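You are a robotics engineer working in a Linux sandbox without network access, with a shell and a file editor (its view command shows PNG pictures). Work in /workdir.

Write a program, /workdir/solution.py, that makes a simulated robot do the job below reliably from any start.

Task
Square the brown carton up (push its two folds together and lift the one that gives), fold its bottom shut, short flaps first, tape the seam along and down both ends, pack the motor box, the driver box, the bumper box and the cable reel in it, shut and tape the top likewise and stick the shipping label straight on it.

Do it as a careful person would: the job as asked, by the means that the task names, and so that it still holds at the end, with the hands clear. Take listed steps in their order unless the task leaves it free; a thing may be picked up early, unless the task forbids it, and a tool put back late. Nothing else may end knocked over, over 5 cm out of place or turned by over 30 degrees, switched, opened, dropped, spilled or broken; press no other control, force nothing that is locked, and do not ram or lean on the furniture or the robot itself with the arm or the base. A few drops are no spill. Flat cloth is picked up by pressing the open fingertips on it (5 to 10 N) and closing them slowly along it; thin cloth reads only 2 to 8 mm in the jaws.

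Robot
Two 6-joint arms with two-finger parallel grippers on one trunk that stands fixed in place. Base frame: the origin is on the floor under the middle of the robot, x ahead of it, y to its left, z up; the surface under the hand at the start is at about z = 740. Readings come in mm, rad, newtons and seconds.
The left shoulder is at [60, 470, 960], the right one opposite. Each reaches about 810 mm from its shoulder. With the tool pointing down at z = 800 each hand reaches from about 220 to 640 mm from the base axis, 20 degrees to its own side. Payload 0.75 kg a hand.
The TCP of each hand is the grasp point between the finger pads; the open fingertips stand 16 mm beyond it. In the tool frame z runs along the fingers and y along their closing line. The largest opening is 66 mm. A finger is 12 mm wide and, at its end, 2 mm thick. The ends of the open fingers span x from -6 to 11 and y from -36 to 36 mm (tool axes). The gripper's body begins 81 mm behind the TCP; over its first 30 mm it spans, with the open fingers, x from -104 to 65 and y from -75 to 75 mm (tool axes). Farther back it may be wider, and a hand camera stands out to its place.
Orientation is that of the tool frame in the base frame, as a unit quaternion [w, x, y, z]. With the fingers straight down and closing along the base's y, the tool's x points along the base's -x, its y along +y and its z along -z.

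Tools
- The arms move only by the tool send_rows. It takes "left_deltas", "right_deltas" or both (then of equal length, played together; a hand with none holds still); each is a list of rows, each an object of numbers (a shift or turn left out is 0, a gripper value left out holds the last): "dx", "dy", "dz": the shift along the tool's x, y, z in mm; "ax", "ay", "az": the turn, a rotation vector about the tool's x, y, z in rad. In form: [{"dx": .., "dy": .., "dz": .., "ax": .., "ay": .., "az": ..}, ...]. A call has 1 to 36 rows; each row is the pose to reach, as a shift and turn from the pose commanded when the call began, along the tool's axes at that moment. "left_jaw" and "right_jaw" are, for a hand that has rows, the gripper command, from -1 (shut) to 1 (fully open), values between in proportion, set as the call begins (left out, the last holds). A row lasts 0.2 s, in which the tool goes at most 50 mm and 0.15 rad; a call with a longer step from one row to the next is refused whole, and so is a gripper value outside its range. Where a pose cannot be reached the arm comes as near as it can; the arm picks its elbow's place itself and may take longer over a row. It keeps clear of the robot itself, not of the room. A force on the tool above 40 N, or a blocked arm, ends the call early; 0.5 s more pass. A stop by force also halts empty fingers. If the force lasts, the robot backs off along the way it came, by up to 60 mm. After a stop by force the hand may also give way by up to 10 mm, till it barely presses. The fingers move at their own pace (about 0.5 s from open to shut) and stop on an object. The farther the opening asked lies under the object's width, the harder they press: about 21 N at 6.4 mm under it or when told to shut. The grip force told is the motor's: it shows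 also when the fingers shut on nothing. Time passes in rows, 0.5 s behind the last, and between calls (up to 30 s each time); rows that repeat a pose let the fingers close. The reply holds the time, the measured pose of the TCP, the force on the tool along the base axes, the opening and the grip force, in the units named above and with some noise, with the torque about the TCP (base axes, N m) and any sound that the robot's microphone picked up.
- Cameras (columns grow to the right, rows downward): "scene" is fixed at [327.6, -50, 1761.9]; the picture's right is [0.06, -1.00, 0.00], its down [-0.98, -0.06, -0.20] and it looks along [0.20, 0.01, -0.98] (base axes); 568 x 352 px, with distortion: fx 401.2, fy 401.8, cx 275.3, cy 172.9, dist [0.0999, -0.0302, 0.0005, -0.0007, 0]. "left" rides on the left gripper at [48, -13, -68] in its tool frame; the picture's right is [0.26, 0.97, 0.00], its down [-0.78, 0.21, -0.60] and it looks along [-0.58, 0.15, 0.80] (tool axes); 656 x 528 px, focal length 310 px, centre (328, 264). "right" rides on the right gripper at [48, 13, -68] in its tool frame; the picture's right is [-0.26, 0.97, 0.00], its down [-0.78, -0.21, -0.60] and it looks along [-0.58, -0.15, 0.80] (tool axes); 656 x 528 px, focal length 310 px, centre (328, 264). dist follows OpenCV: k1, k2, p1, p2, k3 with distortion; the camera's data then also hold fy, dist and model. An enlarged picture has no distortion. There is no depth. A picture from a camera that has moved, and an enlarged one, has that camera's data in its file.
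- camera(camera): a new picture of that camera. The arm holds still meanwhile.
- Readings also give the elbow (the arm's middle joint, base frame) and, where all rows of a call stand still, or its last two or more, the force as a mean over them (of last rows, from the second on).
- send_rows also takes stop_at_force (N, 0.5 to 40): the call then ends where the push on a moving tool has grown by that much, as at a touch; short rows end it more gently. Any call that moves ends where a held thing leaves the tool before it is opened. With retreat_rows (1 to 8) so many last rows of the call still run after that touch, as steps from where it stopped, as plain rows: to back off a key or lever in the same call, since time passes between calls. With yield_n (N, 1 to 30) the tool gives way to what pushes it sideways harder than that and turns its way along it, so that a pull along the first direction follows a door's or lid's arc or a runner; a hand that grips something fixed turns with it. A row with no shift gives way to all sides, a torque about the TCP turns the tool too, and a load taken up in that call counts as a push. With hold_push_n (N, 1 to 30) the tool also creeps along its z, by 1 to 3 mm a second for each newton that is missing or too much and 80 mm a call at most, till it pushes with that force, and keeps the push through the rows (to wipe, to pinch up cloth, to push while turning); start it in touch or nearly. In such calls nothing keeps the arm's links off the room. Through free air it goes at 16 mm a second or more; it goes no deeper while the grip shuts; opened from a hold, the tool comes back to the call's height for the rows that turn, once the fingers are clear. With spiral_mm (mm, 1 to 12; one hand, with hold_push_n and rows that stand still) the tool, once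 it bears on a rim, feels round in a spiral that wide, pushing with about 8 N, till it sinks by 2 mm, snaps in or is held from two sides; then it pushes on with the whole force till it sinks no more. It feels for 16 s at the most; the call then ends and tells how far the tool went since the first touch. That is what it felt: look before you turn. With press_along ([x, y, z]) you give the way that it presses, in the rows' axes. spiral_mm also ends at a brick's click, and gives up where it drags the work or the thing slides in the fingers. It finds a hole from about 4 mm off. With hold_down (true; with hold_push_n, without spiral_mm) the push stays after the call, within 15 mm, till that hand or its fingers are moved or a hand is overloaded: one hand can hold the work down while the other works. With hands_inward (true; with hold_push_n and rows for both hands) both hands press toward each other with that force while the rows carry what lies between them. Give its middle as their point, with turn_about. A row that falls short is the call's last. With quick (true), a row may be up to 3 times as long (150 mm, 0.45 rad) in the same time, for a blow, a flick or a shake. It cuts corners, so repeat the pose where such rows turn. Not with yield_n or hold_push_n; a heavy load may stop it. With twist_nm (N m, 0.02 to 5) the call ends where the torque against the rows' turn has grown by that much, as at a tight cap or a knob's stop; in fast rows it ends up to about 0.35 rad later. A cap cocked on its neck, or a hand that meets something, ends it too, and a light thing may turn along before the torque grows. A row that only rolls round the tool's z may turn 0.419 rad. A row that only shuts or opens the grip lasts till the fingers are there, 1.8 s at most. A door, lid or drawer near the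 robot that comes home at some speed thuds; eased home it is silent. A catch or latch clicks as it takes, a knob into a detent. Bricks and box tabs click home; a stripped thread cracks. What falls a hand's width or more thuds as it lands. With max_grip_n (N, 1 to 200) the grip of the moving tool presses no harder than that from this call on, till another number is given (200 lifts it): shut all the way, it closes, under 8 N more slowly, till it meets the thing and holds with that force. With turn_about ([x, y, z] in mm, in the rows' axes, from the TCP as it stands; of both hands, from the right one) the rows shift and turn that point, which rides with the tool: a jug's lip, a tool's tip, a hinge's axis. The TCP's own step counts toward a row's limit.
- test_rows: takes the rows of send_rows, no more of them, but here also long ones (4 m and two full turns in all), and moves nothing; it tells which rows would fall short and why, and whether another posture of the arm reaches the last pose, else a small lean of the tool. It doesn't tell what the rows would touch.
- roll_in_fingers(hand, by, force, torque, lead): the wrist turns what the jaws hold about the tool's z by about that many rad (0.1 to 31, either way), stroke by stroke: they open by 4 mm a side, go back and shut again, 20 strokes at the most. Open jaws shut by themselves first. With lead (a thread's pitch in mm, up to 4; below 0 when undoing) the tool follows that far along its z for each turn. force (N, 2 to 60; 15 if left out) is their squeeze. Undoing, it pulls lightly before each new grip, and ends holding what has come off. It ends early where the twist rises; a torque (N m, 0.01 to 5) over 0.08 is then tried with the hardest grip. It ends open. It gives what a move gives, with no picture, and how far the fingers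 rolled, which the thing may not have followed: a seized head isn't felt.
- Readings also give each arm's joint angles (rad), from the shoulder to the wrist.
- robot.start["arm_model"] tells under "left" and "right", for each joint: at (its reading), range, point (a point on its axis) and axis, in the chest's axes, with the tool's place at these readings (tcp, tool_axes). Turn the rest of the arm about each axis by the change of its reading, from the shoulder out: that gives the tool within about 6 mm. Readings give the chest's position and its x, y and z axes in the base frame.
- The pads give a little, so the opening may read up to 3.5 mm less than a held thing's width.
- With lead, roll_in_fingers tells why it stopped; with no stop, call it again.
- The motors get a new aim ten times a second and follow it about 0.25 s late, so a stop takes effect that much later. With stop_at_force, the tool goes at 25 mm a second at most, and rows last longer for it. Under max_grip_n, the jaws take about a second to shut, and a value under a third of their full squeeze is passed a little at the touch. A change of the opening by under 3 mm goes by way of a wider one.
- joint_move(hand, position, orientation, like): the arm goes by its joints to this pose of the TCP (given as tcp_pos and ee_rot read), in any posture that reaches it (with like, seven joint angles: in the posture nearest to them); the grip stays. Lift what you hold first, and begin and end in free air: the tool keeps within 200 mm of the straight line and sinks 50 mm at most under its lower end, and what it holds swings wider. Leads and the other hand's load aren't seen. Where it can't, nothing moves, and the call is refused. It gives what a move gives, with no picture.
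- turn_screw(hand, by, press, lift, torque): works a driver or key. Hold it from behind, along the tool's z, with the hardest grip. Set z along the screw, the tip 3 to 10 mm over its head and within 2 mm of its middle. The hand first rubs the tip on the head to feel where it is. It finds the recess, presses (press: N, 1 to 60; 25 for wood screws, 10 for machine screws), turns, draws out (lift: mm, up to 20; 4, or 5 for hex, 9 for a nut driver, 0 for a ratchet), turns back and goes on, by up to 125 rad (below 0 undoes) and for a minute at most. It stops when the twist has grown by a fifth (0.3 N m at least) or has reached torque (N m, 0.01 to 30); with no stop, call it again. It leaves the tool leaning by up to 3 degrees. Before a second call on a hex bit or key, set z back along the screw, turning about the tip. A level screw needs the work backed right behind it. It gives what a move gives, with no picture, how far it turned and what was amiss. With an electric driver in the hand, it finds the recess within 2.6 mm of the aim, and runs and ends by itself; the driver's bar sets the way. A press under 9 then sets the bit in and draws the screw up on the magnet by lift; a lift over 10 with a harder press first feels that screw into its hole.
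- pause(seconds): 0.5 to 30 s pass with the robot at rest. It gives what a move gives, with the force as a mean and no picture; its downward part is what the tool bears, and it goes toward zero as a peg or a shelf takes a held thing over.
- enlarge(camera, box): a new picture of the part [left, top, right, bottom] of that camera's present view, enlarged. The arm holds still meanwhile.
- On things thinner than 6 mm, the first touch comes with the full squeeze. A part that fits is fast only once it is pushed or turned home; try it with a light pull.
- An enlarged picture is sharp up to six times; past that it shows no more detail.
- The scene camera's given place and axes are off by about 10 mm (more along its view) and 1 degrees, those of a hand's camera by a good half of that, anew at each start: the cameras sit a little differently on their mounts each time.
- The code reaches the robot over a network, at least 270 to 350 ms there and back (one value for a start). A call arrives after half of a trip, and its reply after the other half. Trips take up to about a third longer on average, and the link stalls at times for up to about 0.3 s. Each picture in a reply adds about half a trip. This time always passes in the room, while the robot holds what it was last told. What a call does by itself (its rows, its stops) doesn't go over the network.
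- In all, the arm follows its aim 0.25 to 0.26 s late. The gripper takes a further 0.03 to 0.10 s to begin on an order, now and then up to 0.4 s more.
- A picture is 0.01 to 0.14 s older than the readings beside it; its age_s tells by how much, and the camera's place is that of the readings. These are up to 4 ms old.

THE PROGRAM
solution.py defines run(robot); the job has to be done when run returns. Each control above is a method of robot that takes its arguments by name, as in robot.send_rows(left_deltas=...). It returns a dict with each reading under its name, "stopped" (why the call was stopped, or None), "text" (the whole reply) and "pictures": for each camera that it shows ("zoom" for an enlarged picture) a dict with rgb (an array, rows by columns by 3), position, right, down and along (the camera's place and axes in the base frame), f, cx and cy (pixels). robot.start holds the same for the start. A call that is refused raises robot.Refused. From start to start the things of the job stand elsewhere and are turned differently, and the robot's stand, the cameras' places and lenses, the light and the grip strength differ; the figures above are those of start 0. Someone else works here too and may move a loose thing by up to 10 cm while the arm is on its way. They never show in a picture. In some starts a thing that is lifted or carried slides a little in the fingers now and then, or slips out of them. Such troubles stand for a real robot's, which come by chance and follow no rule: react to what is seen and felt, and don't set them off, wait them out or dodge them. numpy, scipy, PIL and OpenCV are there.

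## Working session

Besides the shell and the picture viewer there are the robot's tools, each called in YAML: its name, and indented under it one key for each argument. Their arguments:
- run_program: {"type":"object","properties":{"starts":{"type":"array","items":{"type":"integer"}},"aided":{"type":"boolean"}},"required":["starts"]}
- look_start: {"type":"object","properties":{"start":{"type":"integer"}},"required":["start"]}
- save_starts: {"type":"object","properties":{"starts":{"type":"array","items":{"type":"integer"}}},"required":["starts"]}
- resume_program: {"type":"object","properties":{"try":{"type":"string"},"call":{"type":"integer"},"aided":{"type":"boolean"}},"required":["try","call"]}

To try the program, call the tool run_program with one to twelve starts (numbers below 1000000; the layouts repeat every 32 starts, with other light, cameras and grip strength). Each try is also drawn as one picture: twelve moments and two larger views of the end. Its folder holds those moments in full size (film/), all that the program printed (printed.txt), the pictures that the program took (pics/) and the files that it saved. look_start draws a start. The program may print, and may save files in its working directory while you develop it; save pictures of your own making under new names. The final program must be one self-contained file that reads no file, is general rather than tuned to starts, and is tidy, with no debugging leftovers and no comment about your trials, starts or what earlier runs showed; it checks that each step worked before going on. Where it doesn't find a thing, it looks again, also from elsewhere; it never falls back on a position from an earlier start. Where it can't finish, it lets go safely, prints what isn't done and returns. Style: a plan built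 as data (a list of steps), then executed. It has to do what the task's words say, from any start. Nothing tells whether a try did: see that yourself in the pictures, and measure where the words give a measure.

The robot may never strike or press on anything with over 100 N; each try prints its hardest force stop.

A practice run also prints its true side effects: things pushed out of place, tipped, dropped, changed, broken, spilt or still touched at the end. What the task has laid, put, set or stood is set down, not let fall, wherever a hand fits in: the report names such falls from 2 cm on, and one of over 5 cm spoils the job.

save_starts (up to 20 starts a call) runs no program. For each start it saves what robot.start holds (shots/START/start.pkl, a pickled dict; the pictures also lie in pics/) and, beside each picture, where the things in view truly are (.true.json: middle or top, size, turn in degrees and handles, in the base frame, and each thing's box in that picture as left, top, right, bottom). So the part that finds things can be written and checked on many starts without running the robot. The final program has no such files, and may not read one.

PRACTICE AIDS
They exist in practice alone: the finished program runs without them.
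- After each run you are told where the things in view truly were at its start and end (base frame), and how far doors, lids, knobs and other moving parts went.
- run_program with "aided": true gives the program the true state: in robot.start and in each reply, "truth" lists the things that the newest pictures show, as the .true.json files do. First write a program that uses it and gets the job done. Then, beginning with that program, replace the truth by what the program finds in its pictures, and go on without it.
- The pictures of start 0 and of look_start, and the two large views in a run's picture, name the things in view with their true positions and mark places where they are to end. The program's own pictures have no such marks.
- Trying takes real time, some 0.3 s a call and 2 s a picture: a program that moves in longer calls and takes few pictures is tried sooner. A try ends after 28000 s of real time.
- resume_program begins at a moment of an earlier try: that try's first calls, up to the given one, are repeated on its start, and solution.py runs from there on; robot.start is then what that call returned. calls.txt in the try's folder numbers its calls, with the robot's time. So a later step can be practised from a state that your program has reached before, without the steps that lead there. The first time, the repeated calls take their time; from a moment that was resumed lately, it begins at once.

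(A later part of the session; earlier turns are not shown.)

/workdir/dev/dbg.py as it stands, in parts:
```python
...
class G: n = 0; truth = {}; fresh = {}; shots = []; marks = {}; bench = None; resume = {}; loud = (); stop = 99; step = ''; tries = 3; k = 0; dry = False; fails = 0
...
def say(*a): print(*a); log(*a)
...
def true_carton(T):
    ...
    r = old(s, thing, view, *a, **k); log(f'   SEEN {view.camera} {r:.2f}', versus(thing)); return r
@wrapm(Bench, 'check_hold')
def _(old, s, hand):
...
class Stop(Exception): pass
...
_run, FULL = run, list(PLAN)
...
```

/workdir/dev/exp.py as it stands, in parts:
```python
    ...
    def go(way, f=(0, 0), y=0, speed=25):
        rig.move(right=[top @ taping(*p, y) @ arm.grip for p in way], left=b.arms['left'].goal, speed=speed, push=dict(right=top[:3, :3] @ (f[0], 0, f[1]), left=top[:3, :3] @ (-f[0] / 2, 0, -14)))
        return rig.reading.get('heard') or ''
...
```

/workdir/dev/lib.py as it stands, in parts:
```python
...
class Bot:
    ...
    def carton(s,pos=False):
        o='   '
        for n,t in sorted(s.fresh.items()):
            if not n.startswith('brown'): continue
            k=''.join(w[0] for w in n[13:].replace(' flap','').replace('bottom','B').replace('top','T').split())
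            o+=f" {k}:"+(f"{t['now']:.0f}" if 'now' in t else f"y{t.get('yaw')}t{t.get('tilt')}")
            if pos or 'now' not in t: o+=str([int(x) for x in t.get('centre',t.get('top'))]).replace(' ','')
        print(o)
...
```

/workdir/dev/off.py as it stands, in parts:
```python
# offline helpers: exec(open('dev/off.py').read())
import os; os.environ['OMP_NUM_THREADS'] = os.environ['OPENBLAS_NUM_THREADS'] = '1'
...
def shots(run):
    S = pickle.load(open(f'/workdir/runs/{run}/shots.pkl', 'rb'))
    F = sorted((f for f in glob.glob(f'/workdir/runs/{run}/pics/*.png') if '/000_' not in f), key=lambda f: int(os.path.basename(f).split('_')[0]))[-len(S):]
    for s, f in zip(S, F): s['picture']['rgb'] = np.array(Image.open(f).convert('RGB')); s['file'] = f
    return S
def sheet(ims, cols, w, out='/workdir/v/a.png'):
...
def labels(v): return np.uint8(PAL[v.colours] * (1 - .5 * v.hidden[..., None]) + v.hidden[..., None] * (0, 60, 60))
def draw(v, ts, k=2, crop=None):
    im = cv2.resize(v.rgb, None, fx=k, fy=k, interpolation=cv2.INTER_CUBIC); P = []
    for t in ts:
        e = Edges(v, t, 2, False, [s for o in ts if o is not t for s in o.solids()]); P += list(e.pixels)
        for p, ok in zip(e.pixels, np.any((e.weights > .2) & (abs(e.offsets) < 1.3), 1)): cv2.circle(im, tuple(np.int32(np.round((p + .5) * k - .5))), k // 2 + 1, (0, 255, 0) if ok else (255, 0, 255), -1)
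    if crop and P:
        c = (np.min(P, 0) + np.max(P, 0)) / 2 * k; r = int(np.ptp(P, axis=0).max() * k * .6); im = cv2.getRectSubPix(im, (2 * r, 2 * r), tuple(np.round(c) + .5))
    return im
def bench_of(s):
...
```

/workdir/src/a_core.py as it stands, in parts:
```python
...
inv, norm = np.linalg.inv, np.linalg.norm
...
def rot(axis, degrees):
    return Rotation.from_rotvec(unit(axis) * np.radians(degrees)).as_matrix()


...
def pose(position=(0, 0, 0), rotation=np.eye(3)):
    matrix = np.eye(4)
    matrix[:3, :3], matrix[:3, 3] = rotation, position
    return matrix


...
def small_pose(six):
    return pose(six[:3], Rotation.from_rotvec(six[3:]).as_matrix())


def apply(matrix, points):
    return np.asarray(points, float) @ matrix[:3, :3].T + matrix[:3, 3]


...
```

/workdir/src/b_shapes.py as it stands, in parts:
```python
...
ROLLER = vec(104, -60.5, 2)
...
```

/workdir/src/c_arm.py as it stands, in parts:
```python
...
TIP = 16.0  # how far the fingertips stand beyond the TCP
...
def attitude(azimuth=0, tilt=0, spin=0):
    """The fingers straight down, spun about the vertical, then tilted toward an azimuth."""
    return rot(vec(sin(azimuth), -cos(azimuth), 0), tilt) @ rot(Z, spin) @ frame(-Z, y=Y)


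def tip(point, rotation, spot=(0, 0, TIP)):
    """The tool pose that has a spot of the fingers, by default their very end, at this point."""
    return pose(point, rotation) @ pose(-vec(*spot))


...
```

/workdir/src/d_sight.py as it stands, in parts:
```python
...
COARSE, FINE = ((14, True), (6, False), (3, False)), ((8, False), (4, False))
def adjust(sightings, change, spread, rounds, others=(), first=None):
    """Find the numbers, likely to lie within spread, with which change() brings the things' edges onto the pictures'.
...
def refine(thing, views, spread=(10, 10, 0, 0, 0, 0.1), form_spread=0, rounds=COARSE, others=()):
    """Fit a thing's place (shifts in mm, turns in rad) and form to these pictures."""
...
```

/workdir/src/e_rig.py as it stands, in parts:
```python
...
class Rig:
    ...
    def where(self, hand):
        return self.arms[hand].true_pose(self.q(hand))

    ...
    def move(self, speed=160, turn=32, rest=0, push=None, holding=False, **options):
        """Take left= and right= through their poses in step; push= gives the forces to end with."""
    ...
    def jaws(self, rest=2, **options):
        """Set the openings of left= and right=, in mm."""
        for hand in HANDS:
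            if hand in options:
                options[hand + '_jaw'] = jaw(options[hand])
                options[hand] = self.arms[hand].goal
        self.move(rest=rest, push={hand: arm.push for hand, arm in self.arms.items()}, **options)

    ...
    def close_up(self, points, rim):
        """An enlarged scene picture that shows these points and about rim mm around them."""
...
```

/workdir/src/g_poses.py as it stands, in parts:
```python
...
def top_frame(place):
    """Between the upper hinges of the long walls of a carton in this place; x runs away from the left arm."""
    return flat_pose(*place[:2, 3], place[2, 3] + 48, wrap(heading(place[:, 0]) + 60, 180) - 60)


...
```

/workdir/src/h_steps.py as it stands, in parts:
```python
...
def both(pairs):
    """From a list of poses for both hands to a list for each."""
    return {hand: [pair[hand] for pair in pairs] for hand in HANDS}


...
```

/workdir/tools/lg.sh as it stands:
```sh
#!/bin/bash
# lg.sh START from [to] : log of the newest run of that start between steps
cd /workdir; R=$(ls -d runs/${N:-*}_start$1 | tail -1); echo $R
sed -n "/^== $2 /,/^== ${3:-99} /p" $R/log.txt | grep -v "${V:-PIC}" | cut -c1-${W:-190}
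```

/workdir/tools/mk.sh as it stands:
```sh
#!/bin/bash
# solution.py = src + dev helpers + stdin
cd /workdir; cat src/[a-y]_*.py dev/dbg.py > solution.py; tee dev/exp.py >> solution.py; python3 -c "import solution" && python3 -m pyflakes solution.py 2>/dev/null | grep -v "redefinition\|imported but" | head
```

View /workdir/v/a.png

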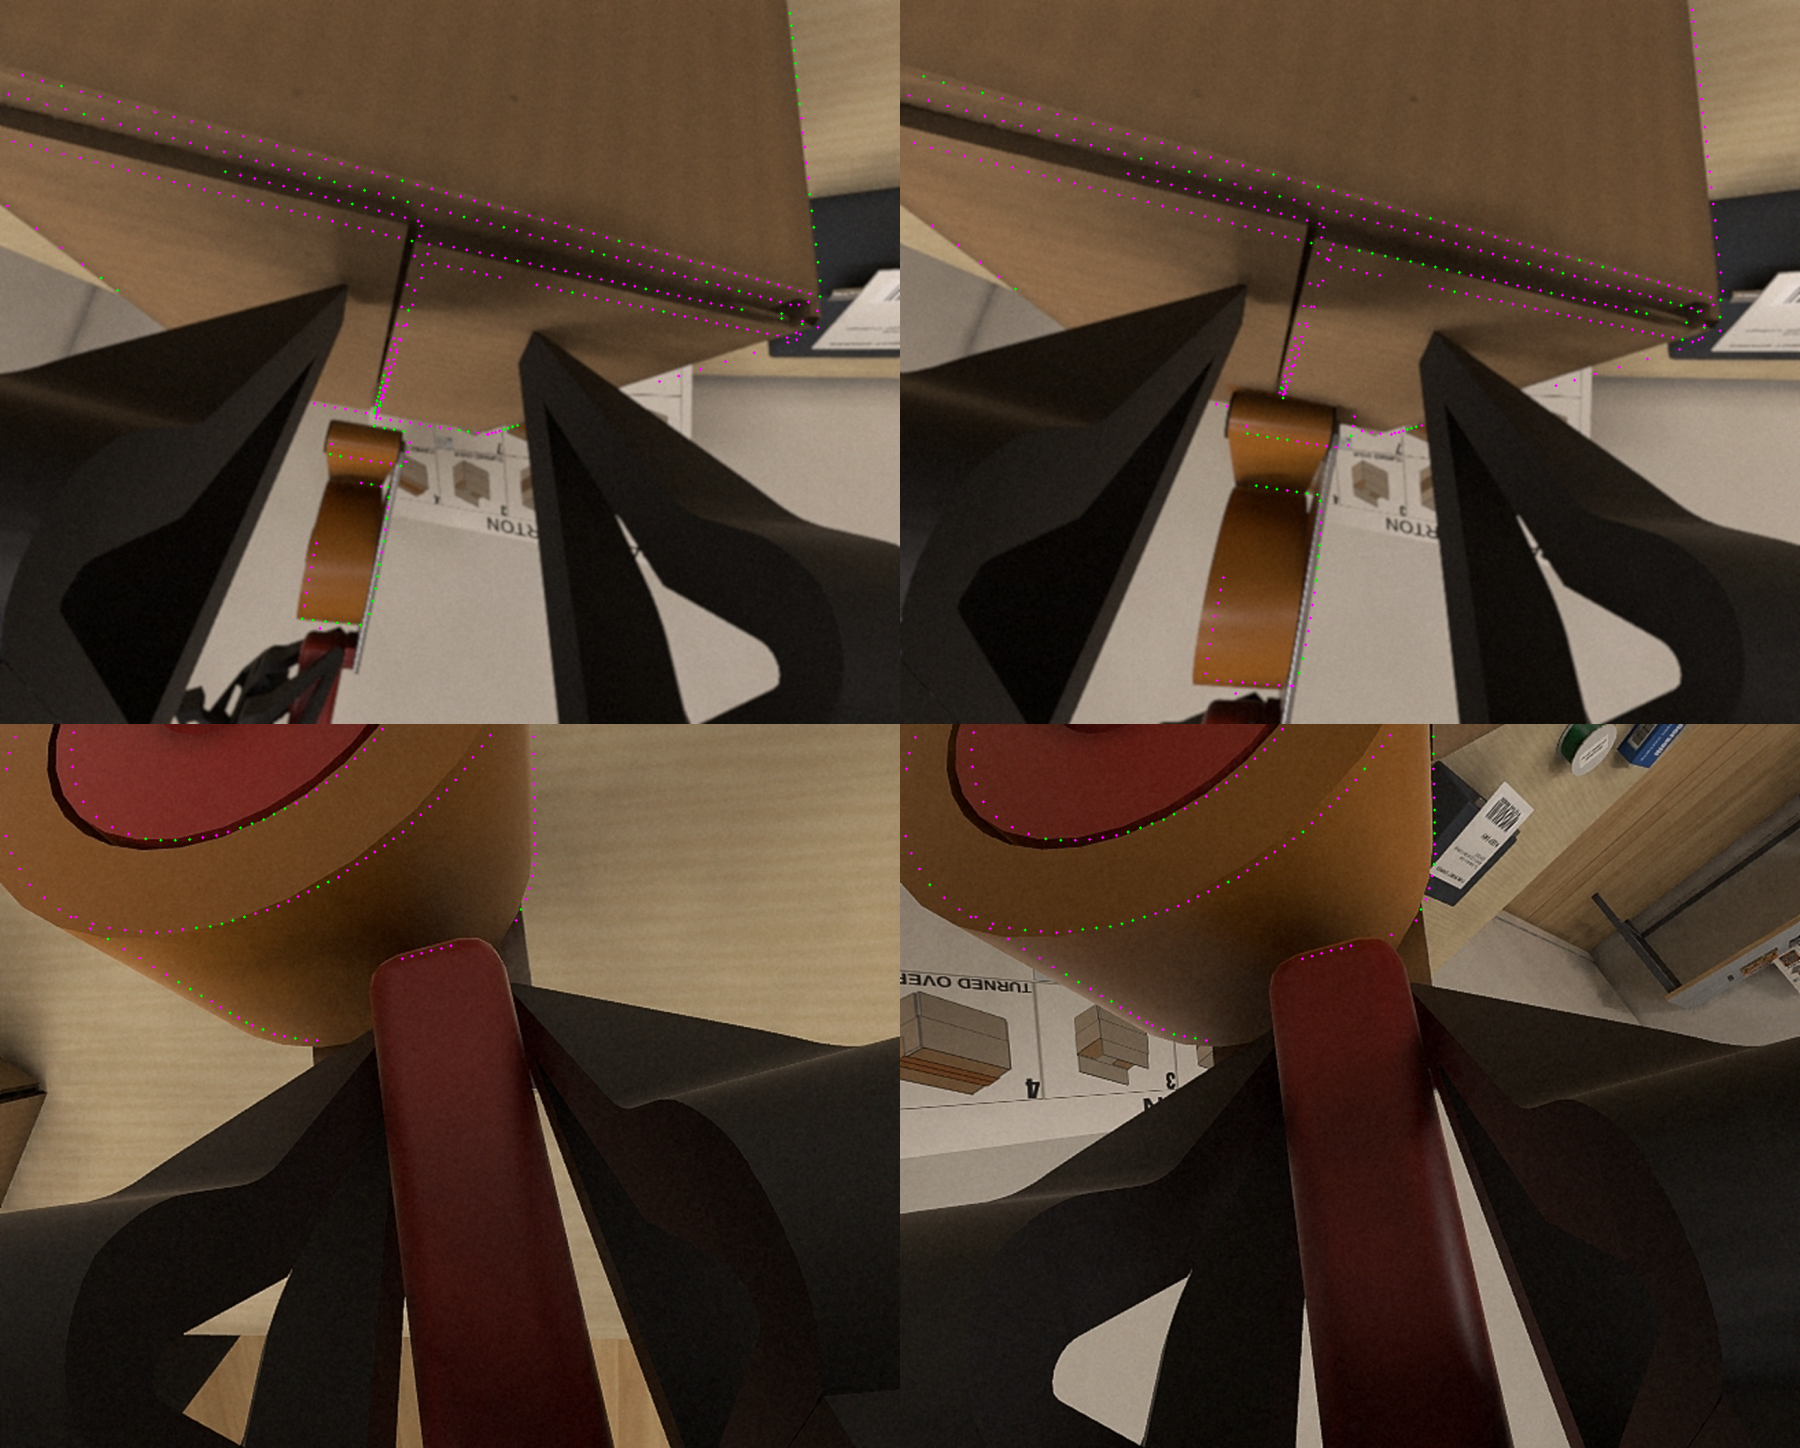

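```bash
cd /workdir; python3 - <<'P'
exec(open('dev/off.py').read())
S=shots('060_start10'); S2=shots('058_start10'); ims=[]
def desc(g):
    return f"pos {g[:3,3]} tilt {np.degrees(np.arctan2(g[0,2],-g[2,2])):.1f} roller in tool {apply(inv(g),ROLLER)}"
for s in S2:
    if 'check_hold' in s['by']:
      for g0 in (pose((-76,-26,-2),attitude(0,52,180)),pose((-73,-26,-7),attitude(0,52,180)),pose((-80,-26,-7),attitude(0,46,180))):
        b,v=bench_of(s); arm=b.arms['right']; tool=b.rig.where('right')
        def change(n): arm.thing.place=tool@small_pose(n)@inv(g0)
        change(np.zeros(6))
        sup=adjust([(v,arm.thing)],change,(5,1,5,0.02,0.2,0.02),((60,True),(30,True),*COARSE))
        g=inv(arm.thing.place)@tool; print(s['n'],sup,desc(g))
      ims.append(draw(v,[b.gun]))
ims[0]=labels(v)
for k in (4,8):
    b,v=bench_of(S[k-1]); b.gun.place=b.rig.where('right')@inv(g); ims.append(draw(v,[b.carton,b.gun]))
sheet(ims,2,800)
P
N=058 tools/lg.sh 10 11 | head -30
```

```text
132 [np.float64(0.24793388429752067)] pos [-77.7 -26.4   3.3] tilt 47.9 roller in tool [121.9  27.7 136.3]
132 [np.float64(0.44537815126050423)] pos [-77.2 -26.6  -2. ] tilt 49.5 roller in tool [121.4  27.9 136. ]
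132 [np.float64(0.20909090909090908)] pos [-77.4 -27.3  -9.6] tilt 47.6 roller in tool [131.5  28.2 126.7]
137 [np.float64(0.8813559322033898)] pos [-74.3 -25.3  -4.8] tilt 51.5 roller in tool [116.9  31.  135.9]
137 [np.float64(0.8032786885245902)] pos [-74.3 -25.3  -4.8] tilt 51.6 roller in tool [116.7  30.9 136.1]
137 [np.float64(0.7716535433070866)] pos [-74.5 -24.9  -4.8] tilt 51.6 roller in tool [116.8  30.4 136.4]
runs/058_start10
== 11 turn the carton over call 161 t=410
   SEEN scene 0.74 brown carton [416,-135,864] h-38 [88,90,89,90,89,1,2,0,2] ERR [-1.9,-3.0,0.0] 0.1deg z[0.0,-0.0,-1.0] true [88,90,90,-99,90,0,2,-99,-99]
  [164 t=420] shift:1384 |l [283,-59,854] e[-4.0,-0.4,-1.1] F[0,-1,1] w0 |r [527,-240,852] e[-1.2,0.2,-0.6] F[2,0,2] w0
  [165 t=422] shift:1385 |l [304,-72,835] e[-0.0,-0.1,-0.3] F[-3,8,1] w0 |r [512,-226,834] e[0.6,1.5,2.1] F[11,2,-2] w0
  [166 t=423] shift:1388 |l [304,-73,833] e[-0.7,-0.5,-2.1] F[-10,14,2] w0 |r [510,-227,836] e[-0.5,-0.0,3.8] F[17,-4,-3] w0
  [167 t=426] shift:1388 |l [289,-93,896] e[-0.6,-1.3,1.5] F[-6,6,-4] w0 |r [495,-248,893] e[-1.3,-2.1,1.4] F[16,-3,-3] w0
  [168 t=428] shift:1388 |l [283,-31,896] e[1.0,0.2,2.2] F[-3,-3,-2] w0 |r [465,-212,892] e[-1.7,-1.0,1.5] F[12,-4,-3] w0
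  [169 t=429] shift:1388 |l [276,26,894] e[-0.3,-1.2,1.1] F[-3,-2,-2] w0 |r [435,-175,892] e[-1.8,-0.9,2.1] F[11,-4,-2] w0
  [170 t=431] shift:1388 |l [272,84,893] e[-0.1,0.4,1.2] F[-2,0,-2] w0 |r [403,-136,891] e[-1.8,0.6,2.3] F[10,-2,-2] w0
  [171 t=432] shift:1388 |l [273,85,876] e[1.2,1.6,-0.7] F[-4,6,3] w0 |r [402,-136,874] e[-2.7,0.5,0.7] F[6,-7,2] w0
  [172 t=434] shift:1388 |l [288,93,872] e[1.1,0.7,-1.6] F[-4,4,1] w0 |r [418,-127,870] e[-2.3,0.2,-0.8] F[-2,-10,1] w0
  [173 t=435] shift:1388 |l [303,102,866] e[1.0,1.0,-1.3] F[-3,5,2] w0 |r [431,-119,865] e[-3.5,-0.2,-0.1] F[-2,-10,0] w0
  [174 t=436] shift:1388 |l [316,110,858] e[0.2,0.7,-1.5] F[-4,4,3] w0 |r [445,-112,858] e[-3.9,-0.7,1.3] F[-3,-10,0] w0
  [175 t=437] shift:1388 |l [329,118,847] e[-0.2,1.3,-1.9] F[-3,4,2] w0 |r [458,-103,847] e[-4.3,0.7,0.7] F[-4,-10,0] w0
  [176 t=438] shift:1388 |l [340,124,837] e[-0.2,0.8,0.1] F[-3,3,3] w0 |r [470,-96,833] e[-3.3,0.4,-1.1] F[-3,-10,1] w0
  [177 t=440] shift:1389 |l [340,125,836] e[-0.5,0.2,-1.2] F[1,-2,2] w0 |r [472,-95,834] e[-2.0,2.3,-0.5] F[-4,-2,2] w0
  [178 t=441] shift:1390 |l [330,145,850] e[1.6,0.1,2.7] F[3,-4,-3] w0 |r [486,-117,845] e[-0.4,1.0,1.0] F[-1,1,-3] w0
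   SEEN scene 0.74 brown carton [373,-2,864] h-58 [88,89,89,89,88,1,1,-1,2] ERR [-2.0,-3.0,-0.0] 0.0deg z[-0.0,-0.0,-1.0] true [88,90,90,91,90,0,-99,-99,1]
FAILED the carton does not stand on its spot
  [180 t=444] withdraw:1607 |l [330,146,879] e[1.5,1.1,1.5] F[-1,0,-4] w0 |r [486,-118,876] e[-0.5,0.1,1.3] F[0,0,-4] w0
  [181 t=450] withdraw:1608 |l [252,578,1081] e[1.5,-2.1,1.0] F[-1,-1,-3] w0 |r [250,-579,1081] e[0.0,0.9,1.3] F[5,-2,2] w0
stopped at 11 call 181
```

View /workdir/v/a.png

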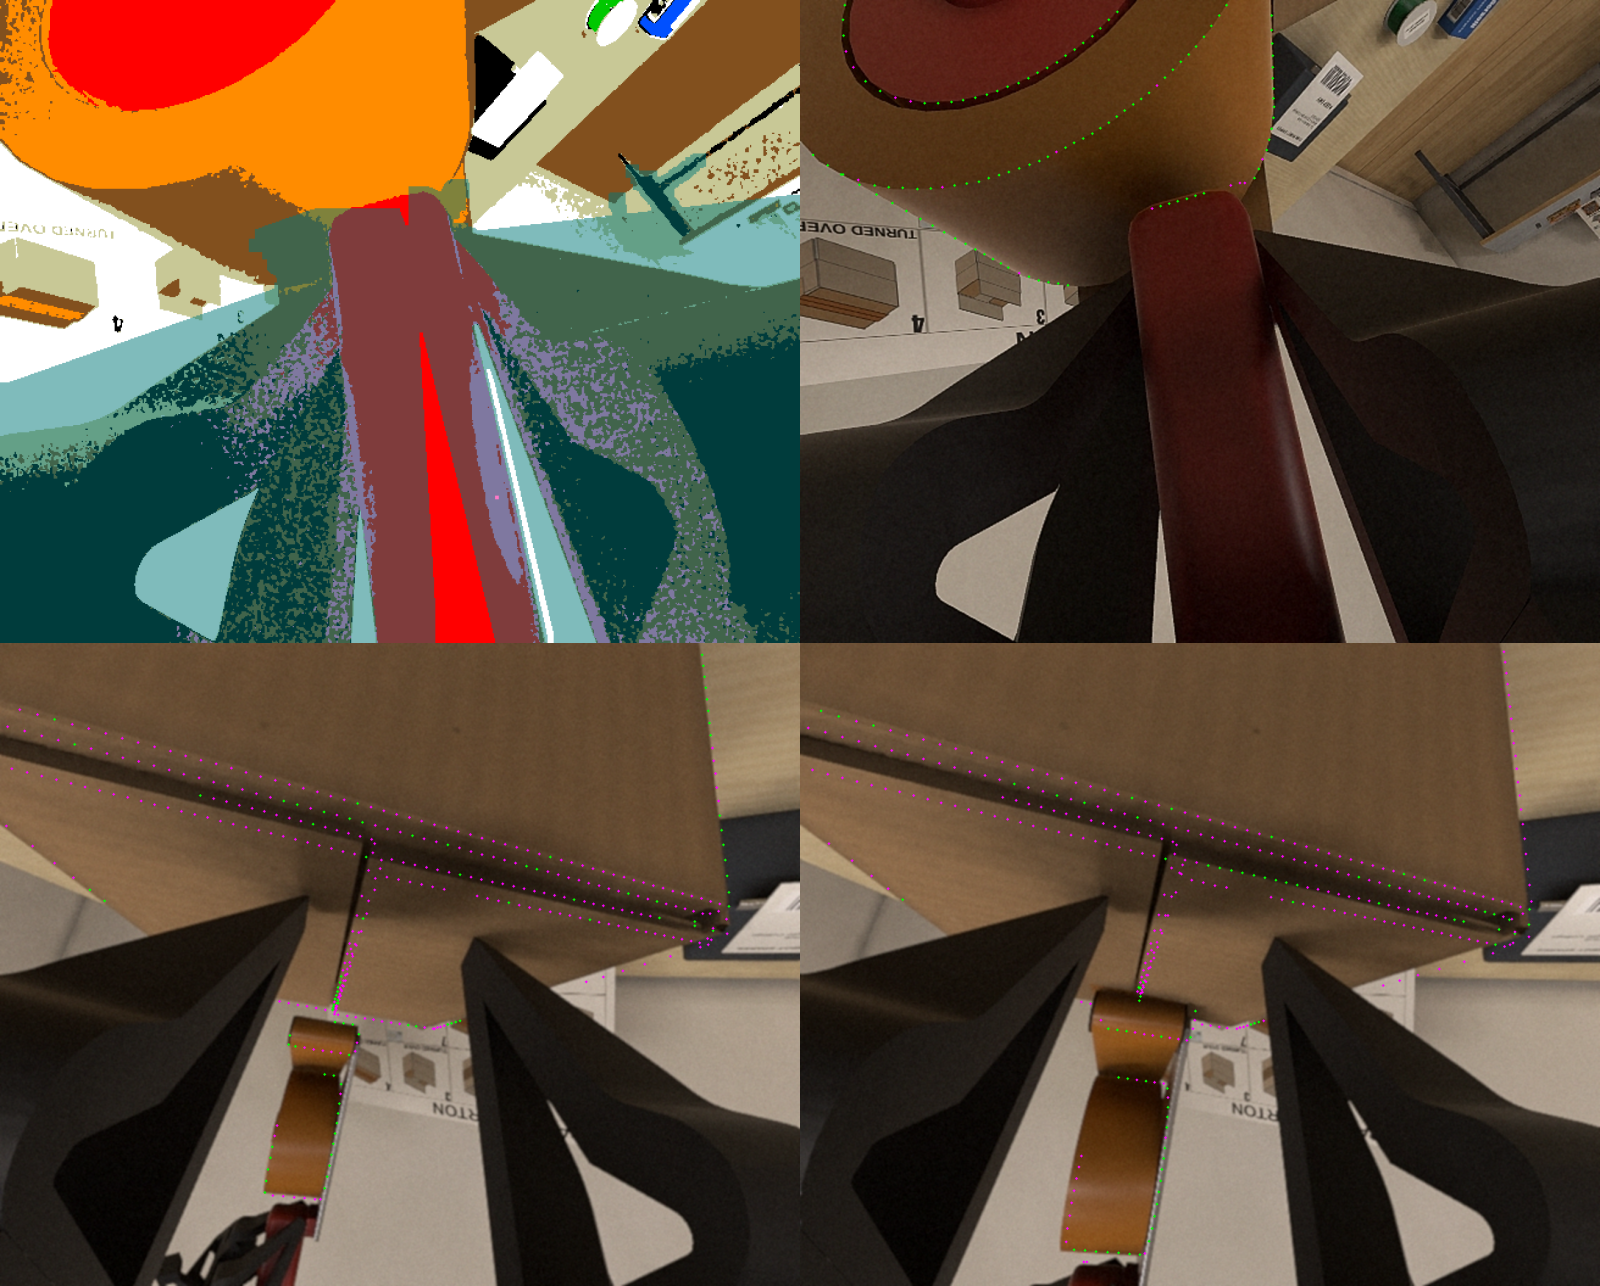

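```bash
cd /workdir; python3 - <<'P'
exec(open('dev/off.py').read())
S=shots('060_start10')
for k in (4,8):
    b,v=bench_of(S[k-1]); top=top_frame(b.carton.place)
    for g in (pose((-76,-26,-2),attitude(0,52,180)),pose((-74.3,-26,-5),attitude(0,52,180))):
        b.gun.place=b.rig.where('right')@inv(g); print(apply(inv(top)@b.gun.place,ROLLER))
    v.hidden*=0
    print(refine(b.gun,[v],(10,10,10,.01,.01,.01),rounds=((12,False),(8,False),(4,False))), apply(inv(top)@b.gun.place,ROLLER))
    print(refine(b.carton,[v],(10,10,10,.01,.01,.02),rounds=((12,False),(8,False),(4,False))), apply(inv(top_frame(b.carton.place))@b.gun.place,ROLLER), b.carton.form)
P
```

```text
[141.5   1.4  18.1]
[142.   -1.6  19.8]
0.7183098591549296 [144.3  -2.9  18.3]
0.5252525252525253 [145.9  -0.3  19.6] [88.9 89.4 89.6 90.  88.4  0.6  1.9  0.   1.7]
[52.4 12.5  9. ]
[52.8  9.5 10.7]
0.6341463414634146 [50.9  5.7 11.3]
0.4251968503937008 [52.7 10.7 11.7] [88.9 89.4 89.6 90.  88.4  0.6  1.9  0.   1.7]
```

```bash
cd /workdir
tools/mk.sh <<'E'
G.tries = 1
G.resume = {10: '058'}
def xflip(b, end, work):
    rig, carton = b.rig, b.carton
    def lev():
        b.close_up(carton); carton.place = true_carton(G.fresh)[0]; return pose((-2, -3, 0)) @ top_frame(carton.place) @ pose(-172 * Z)
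    level = lev()
    def piv(y, z, out, spin, roll=0, tilt=42):
        axle = level @ pose((0, y, z), rot(X, roll))
        return dict(left=axle @ tip(-(114 + out) * X, rot(X, 27) @ attitude(0, tilt) @ rot(Z, spin), (-2, 0, TIP)), right=axle @ tip((114 + out) * X, rot(X, 20) @ attitude(180, tilt) @ rot(Z, spin), (9, 0, TIP)))
    b.go(**piv(-14, 106, 22, -13), left_jaw=-1, right_jaw=-1); slips = 0
    for spin, f, ys in ((-13, 8, (-14, -22, -35, -50)), (-13, 4, (-8, -14, -22, -35)), (-30, 8, (-8, -14, -22, -35))):
        o = ''
        for y in ys:
            push = dict(left=f * level[:3, 0], right=-f * level[:3, 0])
            rig.move(**both([piv(y, 88, 10, spin), piv(y, 88, 1, spin)]), speed=40)
            rig.move(**piv(y, 88, 0, spin), rest=3, push=push)
            rig.move(**piv(y, 106, 0, spin), speed=50, push=push); b.close_up(carton); K = true_carton(G.fresh)[0]
            a = np.degrees(np.arcsin(-K[:3, 2] @ level[:3, 1])); o += f' y{y}: {a:.1f} z{K[2, 3]:.0f};'
            rig.move(**piv(y, 88, 0, spin), speed=40, push=push); rig.move(**both([piv(y, 88, 1, spin)] * 3 + [piv(y, 88, 10, spin)]), speed=40)
            if K[2, 3] < 866:
                slips += 1
                if slips % 2: rig.jaws(left=20, right=20); rig.jaws(left=0, right=0); o += ' JAWS'
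                else: rig.move(**both([piv(y, 200, 80, spin), piv(y, 88, 12, spin)])); o += ' AWAY'
            if a > 5: break
        say(spin, f, o); level = lev()
    raise Stop()
FULL[11] = ('x', xflip, 1, 'pack')
E
```

```text
(no output)
```

resume_program:
  try: "058_start10"
  call: 161
  aided: true

```text
start 10: the program ran to its end; ended at 562 s after 96 calls; force stops 0; side effects: none; picture: runs/061_start10/film.png
truly, at the start (base frame, mm): brown carton middle [470.0, -125.0, 742.0], turned -90.0 degrees; motor box middle [311.0, 81.0, 759.0], turned -171.0 degrees; brown carton inside top [428.0, -125.0, 818.0], turned -90.0 degrees; driver box middle [320.0, 238.0, 751.0], turned 98.0 degrees; bumper box middle [414.0, 36.0, 756.0], turned -30.0 degrees; cable reel middle [467.0, 207.0, 757.0], turned -19.0 degrees; shipping label middle [600.0, 100.0, 815.0], turned -90.0 degrees; brown carton left bottom flap middle [388.0, -90.0, 748.0], turned to 0.0 degrees (shut 90.0, open 0.0); brown carton front bottom flap middle [384.0, -125.0, 742.0], turned to 0.0 degrees (shut 90.0, open 0.0); brown carton back bottom flap middle [384.0, -275.0, 751.0], turned to 0.0 degrees (shut 90.0, open 0.0); brown carton left wall middle [470.0, -90.0, 748.0], turned to 2.0 degrees (shut 90.0, open 0.0); brown carton back wall middle [470.0, -275.0, 751.0], turned to 178.0 degrees (shut 90.0, open 0.0); label feeder middle [626.0, 100.0, 777.0], turned -90.0 degrees; brown carton left top flap middle [552.0, -90.0, 748.0], turned to 0.0 degrees (shut 90.0, open 0.0); brown carton front top flap middle [556.0, -125.0, 742.0], turned to 0.0 degrees (shut 90.0, open 0.0); brown carton back top flap middle [556.0, -275.0, 751.0], turned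 to 0.0 degrees (shut 90.0, open 0.0)
truly, at the end (base frame, mm): brown carton middle [459.0, -77.0, 864.0], turned 148.0 degrees; motor box middle [320.0, 345.0, 759.0], turned -26.0 degrees; brown carton inside top [419.0, -142.0, 906.0], turned 148.0 degrees; driver box middle [320.0, 238.0, 751.0], turned 98.0 degrees; bumper box middle [404.0, 305.0, 756.0], turned 18.0 degrees; cable reel middle [467.0, 207.0, 757.0], turned -19.0 degrees; shipping label middle [600.0, 100.0, 815.0], turned -90.0 degrees; brown carton right wall middle [322.0, -82.0, 864.0], turned to 88.1 degrees (shut 90.0, open 0.0); brown carton left wall middle [512.0, -200.0, 864.0], turned to 88.1 degrees (shut 90.0, open 0.0); brown carton right top flap middle [322.0, -82.0, 782.0], turned to -0.0 degrees (shut 90.0, open 0.0); brown carton left top flap middle [512.0, -200.0, 782.0], turned to 0.0 degrees (shut 90.0, open 0.0); brown carton right bottom flap middle [353.0, -103.0, 908.0], turned to 90.5 degrees (shut 90.0, open 0.0); brown carton left bottom flap middle [480.0, -179.0, 908.0], turned to 89.7 degrees (shut 90.0, open 0.0); brown carton back wall middle [374.0, -205.0, 864.0], turned to 91.9 degrees (shut 90.0, open 0.0); brown carton back bottom flap middle [394.0, -173.0, 912.0], turned to 89.6 degrees (shut 90.0, open 0.0); brown carton back top flap middle [374.0, -205.0, 778.0], turned to 1.0 degrees (shut 90.0, open 0.0)
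truly, parts that move: brown carton left bottom flap turns from 90 (shut) to 0 (open) degrees: 0 at the start, 0 to 90.4 on the way, 89.7 at the end; brown carton front bottom flap turns from 90 (shut) to 0 (open) degrees: 0 at the start, 0 to 90.3 on the way, 89.8 at the end; brown carton back bottom flap turns from 90 (shut) to 0 (open) degrees: 0 at the start, 0 to 90.4 on the way, 89.6 at the end; brown carton left wall turns from 90 (shut) to 0 (open) degrees: 2 at the start, 2 to 89.2 on the way, 88.1 at the end; brown carton back wall turns from 90 (shut) to 0 (open) degrees: 178 at the start, 90.8 to 178 on the way, 91.9 at the end; brown carton left top flap turns from 90 (shut) to 0 (open) degrees: 0 at the start, 0 to 0 on the way, 0 at the end; brown carton front top flap turns from 90 (shut) to 0 (open) degrees: 0 at the start, 0 to 0 on the way, 0 at the end; brown carton back top flap turns from 90 (shut) to 0 (open) degrees: 0 at the start, 0 to 1.5 on the way, 1 at the end
```

```bash
cd /workdir; cut -c1-220 $(ls -d runs/*_start10 | tail -1)/printed.txt | head -20
```

```text
== 11 x call 161 t=410
-13 8  y-14: 0.0 z864; JAWS y-22: 0.0 z864; AWAY y-35: 0.0 z864; JAWS y-50: 0.6 z865; AWAY
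-13 4  y-8: 0.0 z864; JAWS y-14: -0.0 z864; AWAY y-22: 0.1 z864; JAWS y-35: 0.0 z864; AWAY
-30 8  y-8: 0.0 z864; JAWS y-14: 0.0 z864; AWAY y-22: -0.0 z864; JAWS y-35: 0.7 z865; AWAY
stopped at 11 call 257
                                                                                                                                                                                                                            
```

```bash
cd /workdir; for r in 052 053 054 055; do d=$(ls -d runs/${r}_*); echo "=== $d"; ls $d | tr '\n' ' '; echo; [ -f $d/solution.py ] && sed -n '/^def main/,$p' $d/solution.py | cut -c1-260 | head -45; done
```

```text
=== runs/052_start10
calls.txt film film.png pics printed.txt solution.py state.pkl 
def main(robot):
    b=Dev(robot,prev=('050_start10',157)); F=face(b.mem['K']); c=F[:2,3]; h0=heading(F[:,0])
    def P(hd,lift,phi,out=0):
        psi=58*(1-phi/90); C=flat_pose(*c,847+lift,hd)@pose(rotation=rot(X,phi))
        return dict(left=tip(apply(C,(-114-out,0,0)),hand(-35,48,-35)),right=C@tip((118+out,0,0),frame(vec(-cos(psi),0,-sin(psi)),y=Y)))
    def go(L,f,**k):
        ps=[P(*l) for l in L]; d=vec(cos(L[-1][0]),sin(L[-1][0]),0)*f
        b.move(**{h:[p[h] for p in ps] for h in HANDS},push=dict(left=d,right=-d),**k)
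    go([(h0,55,0,0)],0,rest=4); go([(h0,55,0,8)],0); go([(h0,0,0,8)],0,speed=60,tag='out'); go([(h0,0,0)],12,speed=10,rest=3,tag='squeeze')
    go([(h0,55,0)],12,speed=60,tag='up'); K=look(b)
    if K[2,3]<890 and not dry(b): return
    for a in range(0,180,30): go([(-63,55,a+k) for k in range(5,31,5)],12,tag='roll'); K=look(b)
    if K[2,2]<.5 and not dry(b): return
    go([(-60,0,180),(-60,-25,180),(-60,-40,180)],12,speed=40,tag='down'); look(b)
    go([(-60,-40,180)],0,rest=4); go([(-60,-40,180,25)],0,speed=40); go([(-60,60,180,40)],0); look(b)
=== runs/053_start10
calls.txt film film.png pics printed.txt solution.py state.pkl 
def main(robot):
    b=Dev(robot,prev=('050_start10',157)); F=face(b.mem['K']); c=F[:2,3]; h0=heading(F[:,0])
    def P(hd,lift,phi,out=0):
        psi=58*(1-phi/90); C=flat_pose(*c,847+lift,hd)@pose(rotation=rot(X,phi))
        return dict(left=tip(apply(C,(-114-out,0,0)),hand(-35,48,-35)),right=C@tip((118+out,0,0),frame(vec(-cos(psi),0,-sin(psi)),y=Y)))
    def go(L,f,**k):
        ps=[P(*l) for l in L]; d=vec(cos(L[-1][0]),sin(L[-1][0]),0)*f
        b.move(**{h:[p[h] for p in ps] for h in HANDS},push=dict(left=d,right=-d),**k)
    go([(h0,55,0,0)],0,rest=4); go([(h0,55,0,8)],0); go([(h0,0,0,8)],0,speed=60,tag='out'); go([(h0,0,0)],12,speed=10,rest=3,tag='squeeze')
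    for z,v in ((10,20),(20,20),(30,20),(40,20),(55,20)):
        go([(h0,z,0)],12,speed=v,tag=f'up{z}'); K=look(b,size=330)
    if K[2,3]<890 and not dry(b): return
    for a in range(0,180,30): go([(-63,55,a+k) for k in range(5,31,5)],12,tag='roll',speed=20,turn=15); K=look(b)
    if K[2,2]<.5 and not dry(b): return
    go([(-60,0,180),(-60,-25,180),(-60,-40,180)],12,speed=40,tag='down'); look(b)
    go([(-60,-40,180)],0,rest=4); go([(-60,-40,180,25)],0,speed=40); go([(-60,60,180,40)],0); look(b)
=== runs/054_start10
calls.txt film film.png pics printed.txt solution.py state.pkl 
def main(robot):
    b=Dev(robot,prev=('050_start10',157)); F=face(b.mem['K']); c=F[:2,3]; h0=heading(F[:,0]); az=-35
    def P(hd,lift,phi,out=0):
        psi=58*(1-phi/90); C=flat_pose(*c,847+lift,hd)@pose(rotation=rot(X,phi))
        return dict(left=tip(apply(C,(-114-out,0,0)),hand(az,48,az)),right=C@tip((118+out,0,0),frame(vec(-cos(psi),0,-sin(psi)),y=Y)))
    def go(L,f,**k):
        ps=[P(*l) for l in L]; d=vec(cos(L[-1][0]),sin(L[-1][0]),0)*f
        b.move(**{h:[p[h] for p in ps] for h in HANDS},push=dict(left=d,right=-d),**k)
    go([(h0,55,0,0)],0,rest=4); go([(h0,55,0,20),(h0,130,0,30)],0,left_jaw=1,right_jaw=-1,rest=3); go([(h0,55,0,20)],0,left_jaw=-1,right_jaw=1,rest=3)
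    for az in (-35,h0):
        go([(h0,0,0,12)],0,speed=60,tag='out'); go([(h0,0,0)],12,speed=10,rest=3,tag='squeeze')
        go([(h0,20,0)],12,speed=20,tag=f'up'); K=look(b,size=330)
        if K[2,3]>875: break
        b.view('left'); b.view('right')
        go([(h0,20,0)],0,rest=4); go([(h0,20,0,12)],0); F=face(K); c=F[:2,3]
    else:
        if not dry(b): return
    go([(h0,55,0)],12,speed=20,tag=f'up'); K=look(b,size=330)
    if K[2,3]<890 and not dry(b): return
    for a in range(0,180,30): go([(-63,55,a+k) for k in range(5,31,5)],12,tag='roll',speed=20,turn=15); K=look(b)
    if K[2,2]<.5 and not dry(b): return
    go([(-60,0,180),(-60,-25,180),(-60,-40,180)],12,speed=40,tag='down'); look(b)
    go([(-60,-40,180)],0,rest=4); go([(-60,-40,180,25)],0,speed=40); go([(-60,60,180,40)],0); look(b)
=== runs/055_start10
calls.txt film film.png pics printed.txt solution.py state.pkl 
def main(robot):
    b=Dev(robot,prev=('050_start10',147)); F=face(b.mem['K'])
    def P(y,z,out=0):
        return dict(left=F@tip((-116-out,y,z-172),rot(Z,12)@hand(0,48,0),(-2,0,16)),right=F@tip((116+out,y,z-172),rot(Z,-12)@frame(vec(-cos(55),0,-sin(55)),y=Y),(9,0,16)))
    def go(L,f,**k):
        ps=[P(*l) for l in L]; d=F[:3,0]*f
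        b.move(**{h:[p[h] for p in ps] for h in HANDS},push=dict(left=d,right=-d),**k)
    print(P(0,0)['left'][:3,0],P(0,0)['right'][:3,0])
    go([(0,107,14),(-35,92,12)],0,left_jaw=-1,right_jaw=-1,speed=60,tag='out'); go([(-35,92,-1)],0,speed=20); go([(-35,92,-2)],8,speed=2,rest=3,tag='squeeze'); look(b)
    for y,z in ((-30,105),(-20,120),(-10,135),(0,150),(0,170)):
        go([(y,z,-2)],8,speed=30,tag=f'up{z}'); K=look(b)
    b.call('pause',seconds=3); look(b)
    for y,z in ((-25,150),(-10,140),(15,134),(35,120),(40,105),(40,82)):
        go([(y,z,-2)],8,speed=30,tag=f'dn{z}'); K=look(b)
    go([(40,82,-2)],0,rest=4); go([(40,82,25)],0,speed=40); go([(40,200,40)],0); look(b)
```

```bash
cd /workdir; for r in 054 055; do d=$(ls -d runs/${r}_*); echo "=== $d"; cut -c1-170 $d/printed.txt | head -34; done
```

```text
=== runs/054_start10
[161 t=369] out |l p[360 -17 857] e[0.4 0.9 -0.2] F[-2 5 3] w0.0 |r p[491 -260 861] e[1.2 -0.4 0.8] F[2 1 2] w65.8
[162 t=372] squeeze |l p[368 -27 857] e[2.9 1.5 -0.9] F[-11 21 2] w0.0 |r p[485 -253 861] e[0.3 -3.8 0.3] F[15 -11 -2] w65.8
[163 t=373] up |l p[368 -29 878] e[3.2 -0. 0.1] F[-8 15 -4] w0.0 |r p[485 -255 880] e[0.1 -5.9 -0.8] F[5 -13 -4] w65.8
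   K [439.0, -133.0, 873.3] x [0.48, -0.88, -0.0] z [-0.12, -0.06, -0.99] th 88.2 lB90 bB90 rB90 fB90 
LIMIT/JUMP left [372.7 -11.8 861.7] [1.02, 0.52, 1.77, -0.1, 0.01, 0.05] [1.06, 0.51, 1.77, -1.33, 0.1, 1.38]
LIMIT/JUMP left [376.  -10.3 857.7] [0.98, 0.53, 1.76, 1.41, 0.1, -1.54] [1.02, 0.52, 1.77, -0.1, 0.01, 0.05]
[169 t=380] out |l p[378 -8 856] e[2. 2.2 -2. ] F[-3 4 3] w0.0 |r p[504 -257 861] e[1.3 -0.7 0. ] F[-8 -2 1] w65.8
[170 t=382] squeeze |l p[390 -21 863] e[8.3 0.3 5.4] F[-12 19 8] w0.0 |r p[497 -254 860] e[0.6 -8.1 -1. ] F[11 -14 -3] w65.8
[171 t=384] up |l p[390 -21 884] e[8.2 -0.4 6.7] F[-8 12 -2] w0.0 |r p[499 -254 879] e[1.7 -8.3 -1.6] F[7 -13 -5] w65.8
   K [442.6, -137.7, 881.5] x [0.48, -0.88, -0.05] z [-0.02, 0.04, -1.0] th 88.2 lB90 bB90 rB90 fB90 
[173 t=388] up |l p[390 -23 922] e[8.4 -2.5 9.5] F[-6 12 -2] w0.0 |r p[499 -255 913] e[2.4 -9.5 -3. ] F[6 -14 -6] w65.8
   K [442.4, -139.6, 917.0] x [0.48, -0.88, -0.07] z [-0.03, 0.06, -1.0] th 88.2 lB90 bB90 rB90 fB90 
[175 t=391] roll |l p[390 -24 924] e[8.3 -2.9 11.6] F[-8 12 -1] w0.0 |r p[496 -258 911] e[2. -6.4 0.2] F[7 -15 1] w65.8
   K [443.4, -140.0, 921.0] x [0.49, -0.87, -0.04] z [0.09, 0.1, -0.99] th 88.2 lB90 bB90 rB90 fB90 
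[177 t=395] roll |l p[391 -24 926] e[9.7 -2.8 13.6] F[-8 12 -1] w0.0 |r p[496 -256 907] e[0.7 -2.8 2.4] F[1 -13 2] w65.8
   K [439.1, -142.0, 920.0] x [0.46, -0.89, -0.01] z [0.54, 0.29, -0.79] th 88.2 lB90 bB90 rB90 fB90 
[179 t=399] roll |l p[392 -24 927] e[10. -3.2 14.5] F[-5 9 -2] w0.0 |r p[500 -255 902] e[-0.3 -2.9 -0.1] F[-4 -11 4] w65.8
   K [436.1, -143.7, 914.6] x [0.43, -0.9, -0.02] z [0.83, 0.4, -0.39] th 88.2 lB90 bB90 rB90 fB90 
[181 t=402] roll |l p[393 -24 929] e[11.4 -3.1 16.5] F[-5 10 -2] w0.0 |r p[504 -253 904] e[0.7 -3. -1.1] F[-3 -13 2] w65.8
   K [432.7, -144.5, 909.7] x [0.37, -0.93, -0.05] z [0.92, 0.37, -0.12] th 88.2 lB90 bB90 rB90 fB90 
[183 t=406] roll |l p[393 -24 930] e[11.5 -3.3 16.9] F[-6 9 0] w0.0 |r p[505 -252 908] e[2.3 -5.1 -3. ] F[20 -9 -4] w65.8
   K [436.6, -142.0, 902.2] x [0.36, -0.93, -0.11] z [0.89, 0.31, 0.35] th 88.2 lB90 bB90 rB90 fB90 
[185 t=410] roll |l p[390 -27 931] e[8.5 -6.2 18.5] F[-5 9 0] w0.0 |r p[499 -253 914] e[2.2 -6.9 -1.8] F[15 -9 -4] w65.8
   K [440.0, -141.9, 901.3] x [0.42, -0.9, -0.13] z [0.86, 0.35, 0.36] th 88.2 lB90 bB90 rB90 fB90 
                                                                                                                                                                          
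=== runs/055_start10
[-0.6  0.3 -0.7] [-0.6  0.6  0.6]
[148 t=352] out |l p[288 -87 842] e[-0.5 0.5 0.7] F[-1 8 2] w0.0 |r p[522 -250 840] e[-0.5 1. 0.4] F[12 3 -2] w0.0
[150 t=356] squeeze |l p[301 -97 842] e[1. -1.2 1.2] F[-10 16 2] w0.0 |r p[509 -242 842] e[-1.7 0.3 1.8] F[18 -3 -2] w0.0
   K [427.5, -136.8, 864.0] x [0.82, -0.57, -0.0] z [-0.0, 0.0, -1.0] th 88.2 lB90 bB90 rB90 fB90 
[152 t=358] up105 |l p[304 -90 854] e[1.5 1.6 -0.2] F[-4 -5 -3] w0.0 |r p[512 -239 856] e[-2.3 -0.2 3.5] F[3 -5 -4] w0.0
   K [433.2, -127.4, 871.4] x [0.83, -0.56, -0.01] z [-0.06, -0.07, -1.0] th 88.2 lB90 bB90 rB90 fB90 
[154 t=360] up120 |l p[311 -82 869] e[2.1 1.7 -0.2] F[-4 -6 -3] w0.0 |r p[517 -231 867] e[-3. -0.6 -0.5] F[-6 -8 0] w0.0
   K [440.2, -118.3, 879.8] x [0.83, -0.56, -0.04] z [-0.13, -0.13, -0.98] th 88.2 lB90 bB90 rB90 fB90 
[156 t=362] up135 |l p[315 -75 885] e[0.7 0.3 0.7] F[-4 -6 -3] w0.0 |r p[522 -224 882] e[-2.7 -1.7 -0.7] F[-6 -8 -1] w0.0
   K [446.5, -108.0, 887.2] x [0.83, -0.55, -0.05] z [-0.22, -0.25, -0.94] th 88.2 lB90 bB90 rB90 fB90 
[158 t=364] up150 |l p[321 -67 900] e[1.3 -0.1 0.3] F[-4 -4 -3] w0.0 |r p[529 -215 897] e[-2.3 -1.2 -1. ] F[-6 -9 0] w0.0
   K [453.4, -98.2, 890.9] x [0.83, -0.56, -0.05] z [-0.33, -0.42, -0.84] th 88.2 lB90 bB90 rB90 
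[160 t=366] up170 |l p[321 -67 921] e[1.1 0.2 2. ] F[-8 5 -4] w0.0 |r p[529 -214 920] e[-1.4 -0.3 2.5] F[4 -6 -4] w0.0
   K [427.1, -131.2, 858.2] x [0.81, -0.59, -0.07] z [-0.51, -0.75, 0.43] th 88.2 lB90 bB90 rB90 fB90 
   K [427.1, -131.2, 860.1] x [0.81, -0.58, -0.07] z [-0.5, -0.75, 0.43] th 88.2 lB90 bB90 rB90 fB90 
[164 t=373] dn150 |l p[306 -88 898] e[0.5 -0.3 -0.7] F[-8 13 0] w0.0 |r p[515 -234 900] e[-1.9 0.4 1.6] F[18 0 -1] w0.0
   K [414.3, -150.4, 838.0] x [0.81, -0.58, -0.06] z [-0.51, -0.76, 0.4] th 88.2 lB90 bB90 rB90 fB90 
[166 t=375] dn140 |l p[315 -75 891] e[0.6 0.7 1.4] F[-5 -5 -2] w0.0 |r p[523 -222 889] e[-2.5 -0. 0.6] F[-6 -8 -1] w0.0
   K [421.8, -142.2, 833.7] x [0.8, -0.6, -0.02] z [-0.53, -0.72, 0.44] th 88.2 lB90 bB90 rB90 fB90 
[168 t=377] dn134 |l p[329 -56 888] e[0.2 -1.7 4.4] F[-4 -4 -1] w0.0 |r p[537 -202 883] e[-2. -0.8 0.7] F[-7 -10 0] w0.0
   K [431.9, -130.4, 831.8] x [0.8, -0.6, 0.0] z [-0.49, -0.66, 0.57] th 88.2 lB90 bB90 rB90 fB90 
[169 t=377] STOP dn120 |l p[329 -56 888] e[-11.1 -18.2 18.4] F[-4 -4 -1] w0.0 |r p[537 -202 883] e[-11.1 -14. 11.9] F[-7 -10 0] w0.0
ed=30,tag=f'dn{z}'); K=look(b)
  File "solution.py", line 492, in go
    b.move(**{h:[p[h] for p in ps] for h in HANDS},push=dict(left=d,right=-d),**k)
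  File "solution.py", line 407, in move
    try: Rig.move(s, **k)
  File "solution.py", line 288, in move
    wanted = arm.command(arm.solve(arm.goal, arm.q_goal), arm.push)
  File "solution.py", line 427, in solve
    q = _solve(self, target, near, wrist_up)
  File "solution.py", line 170, in solve
    raise Trouble(f'the {self.name} arm cannot reach {np.round(target[:3, 3])}')
<run_path>.Trouble: the right arm cannot reach [ 549. -188.  871.]
```

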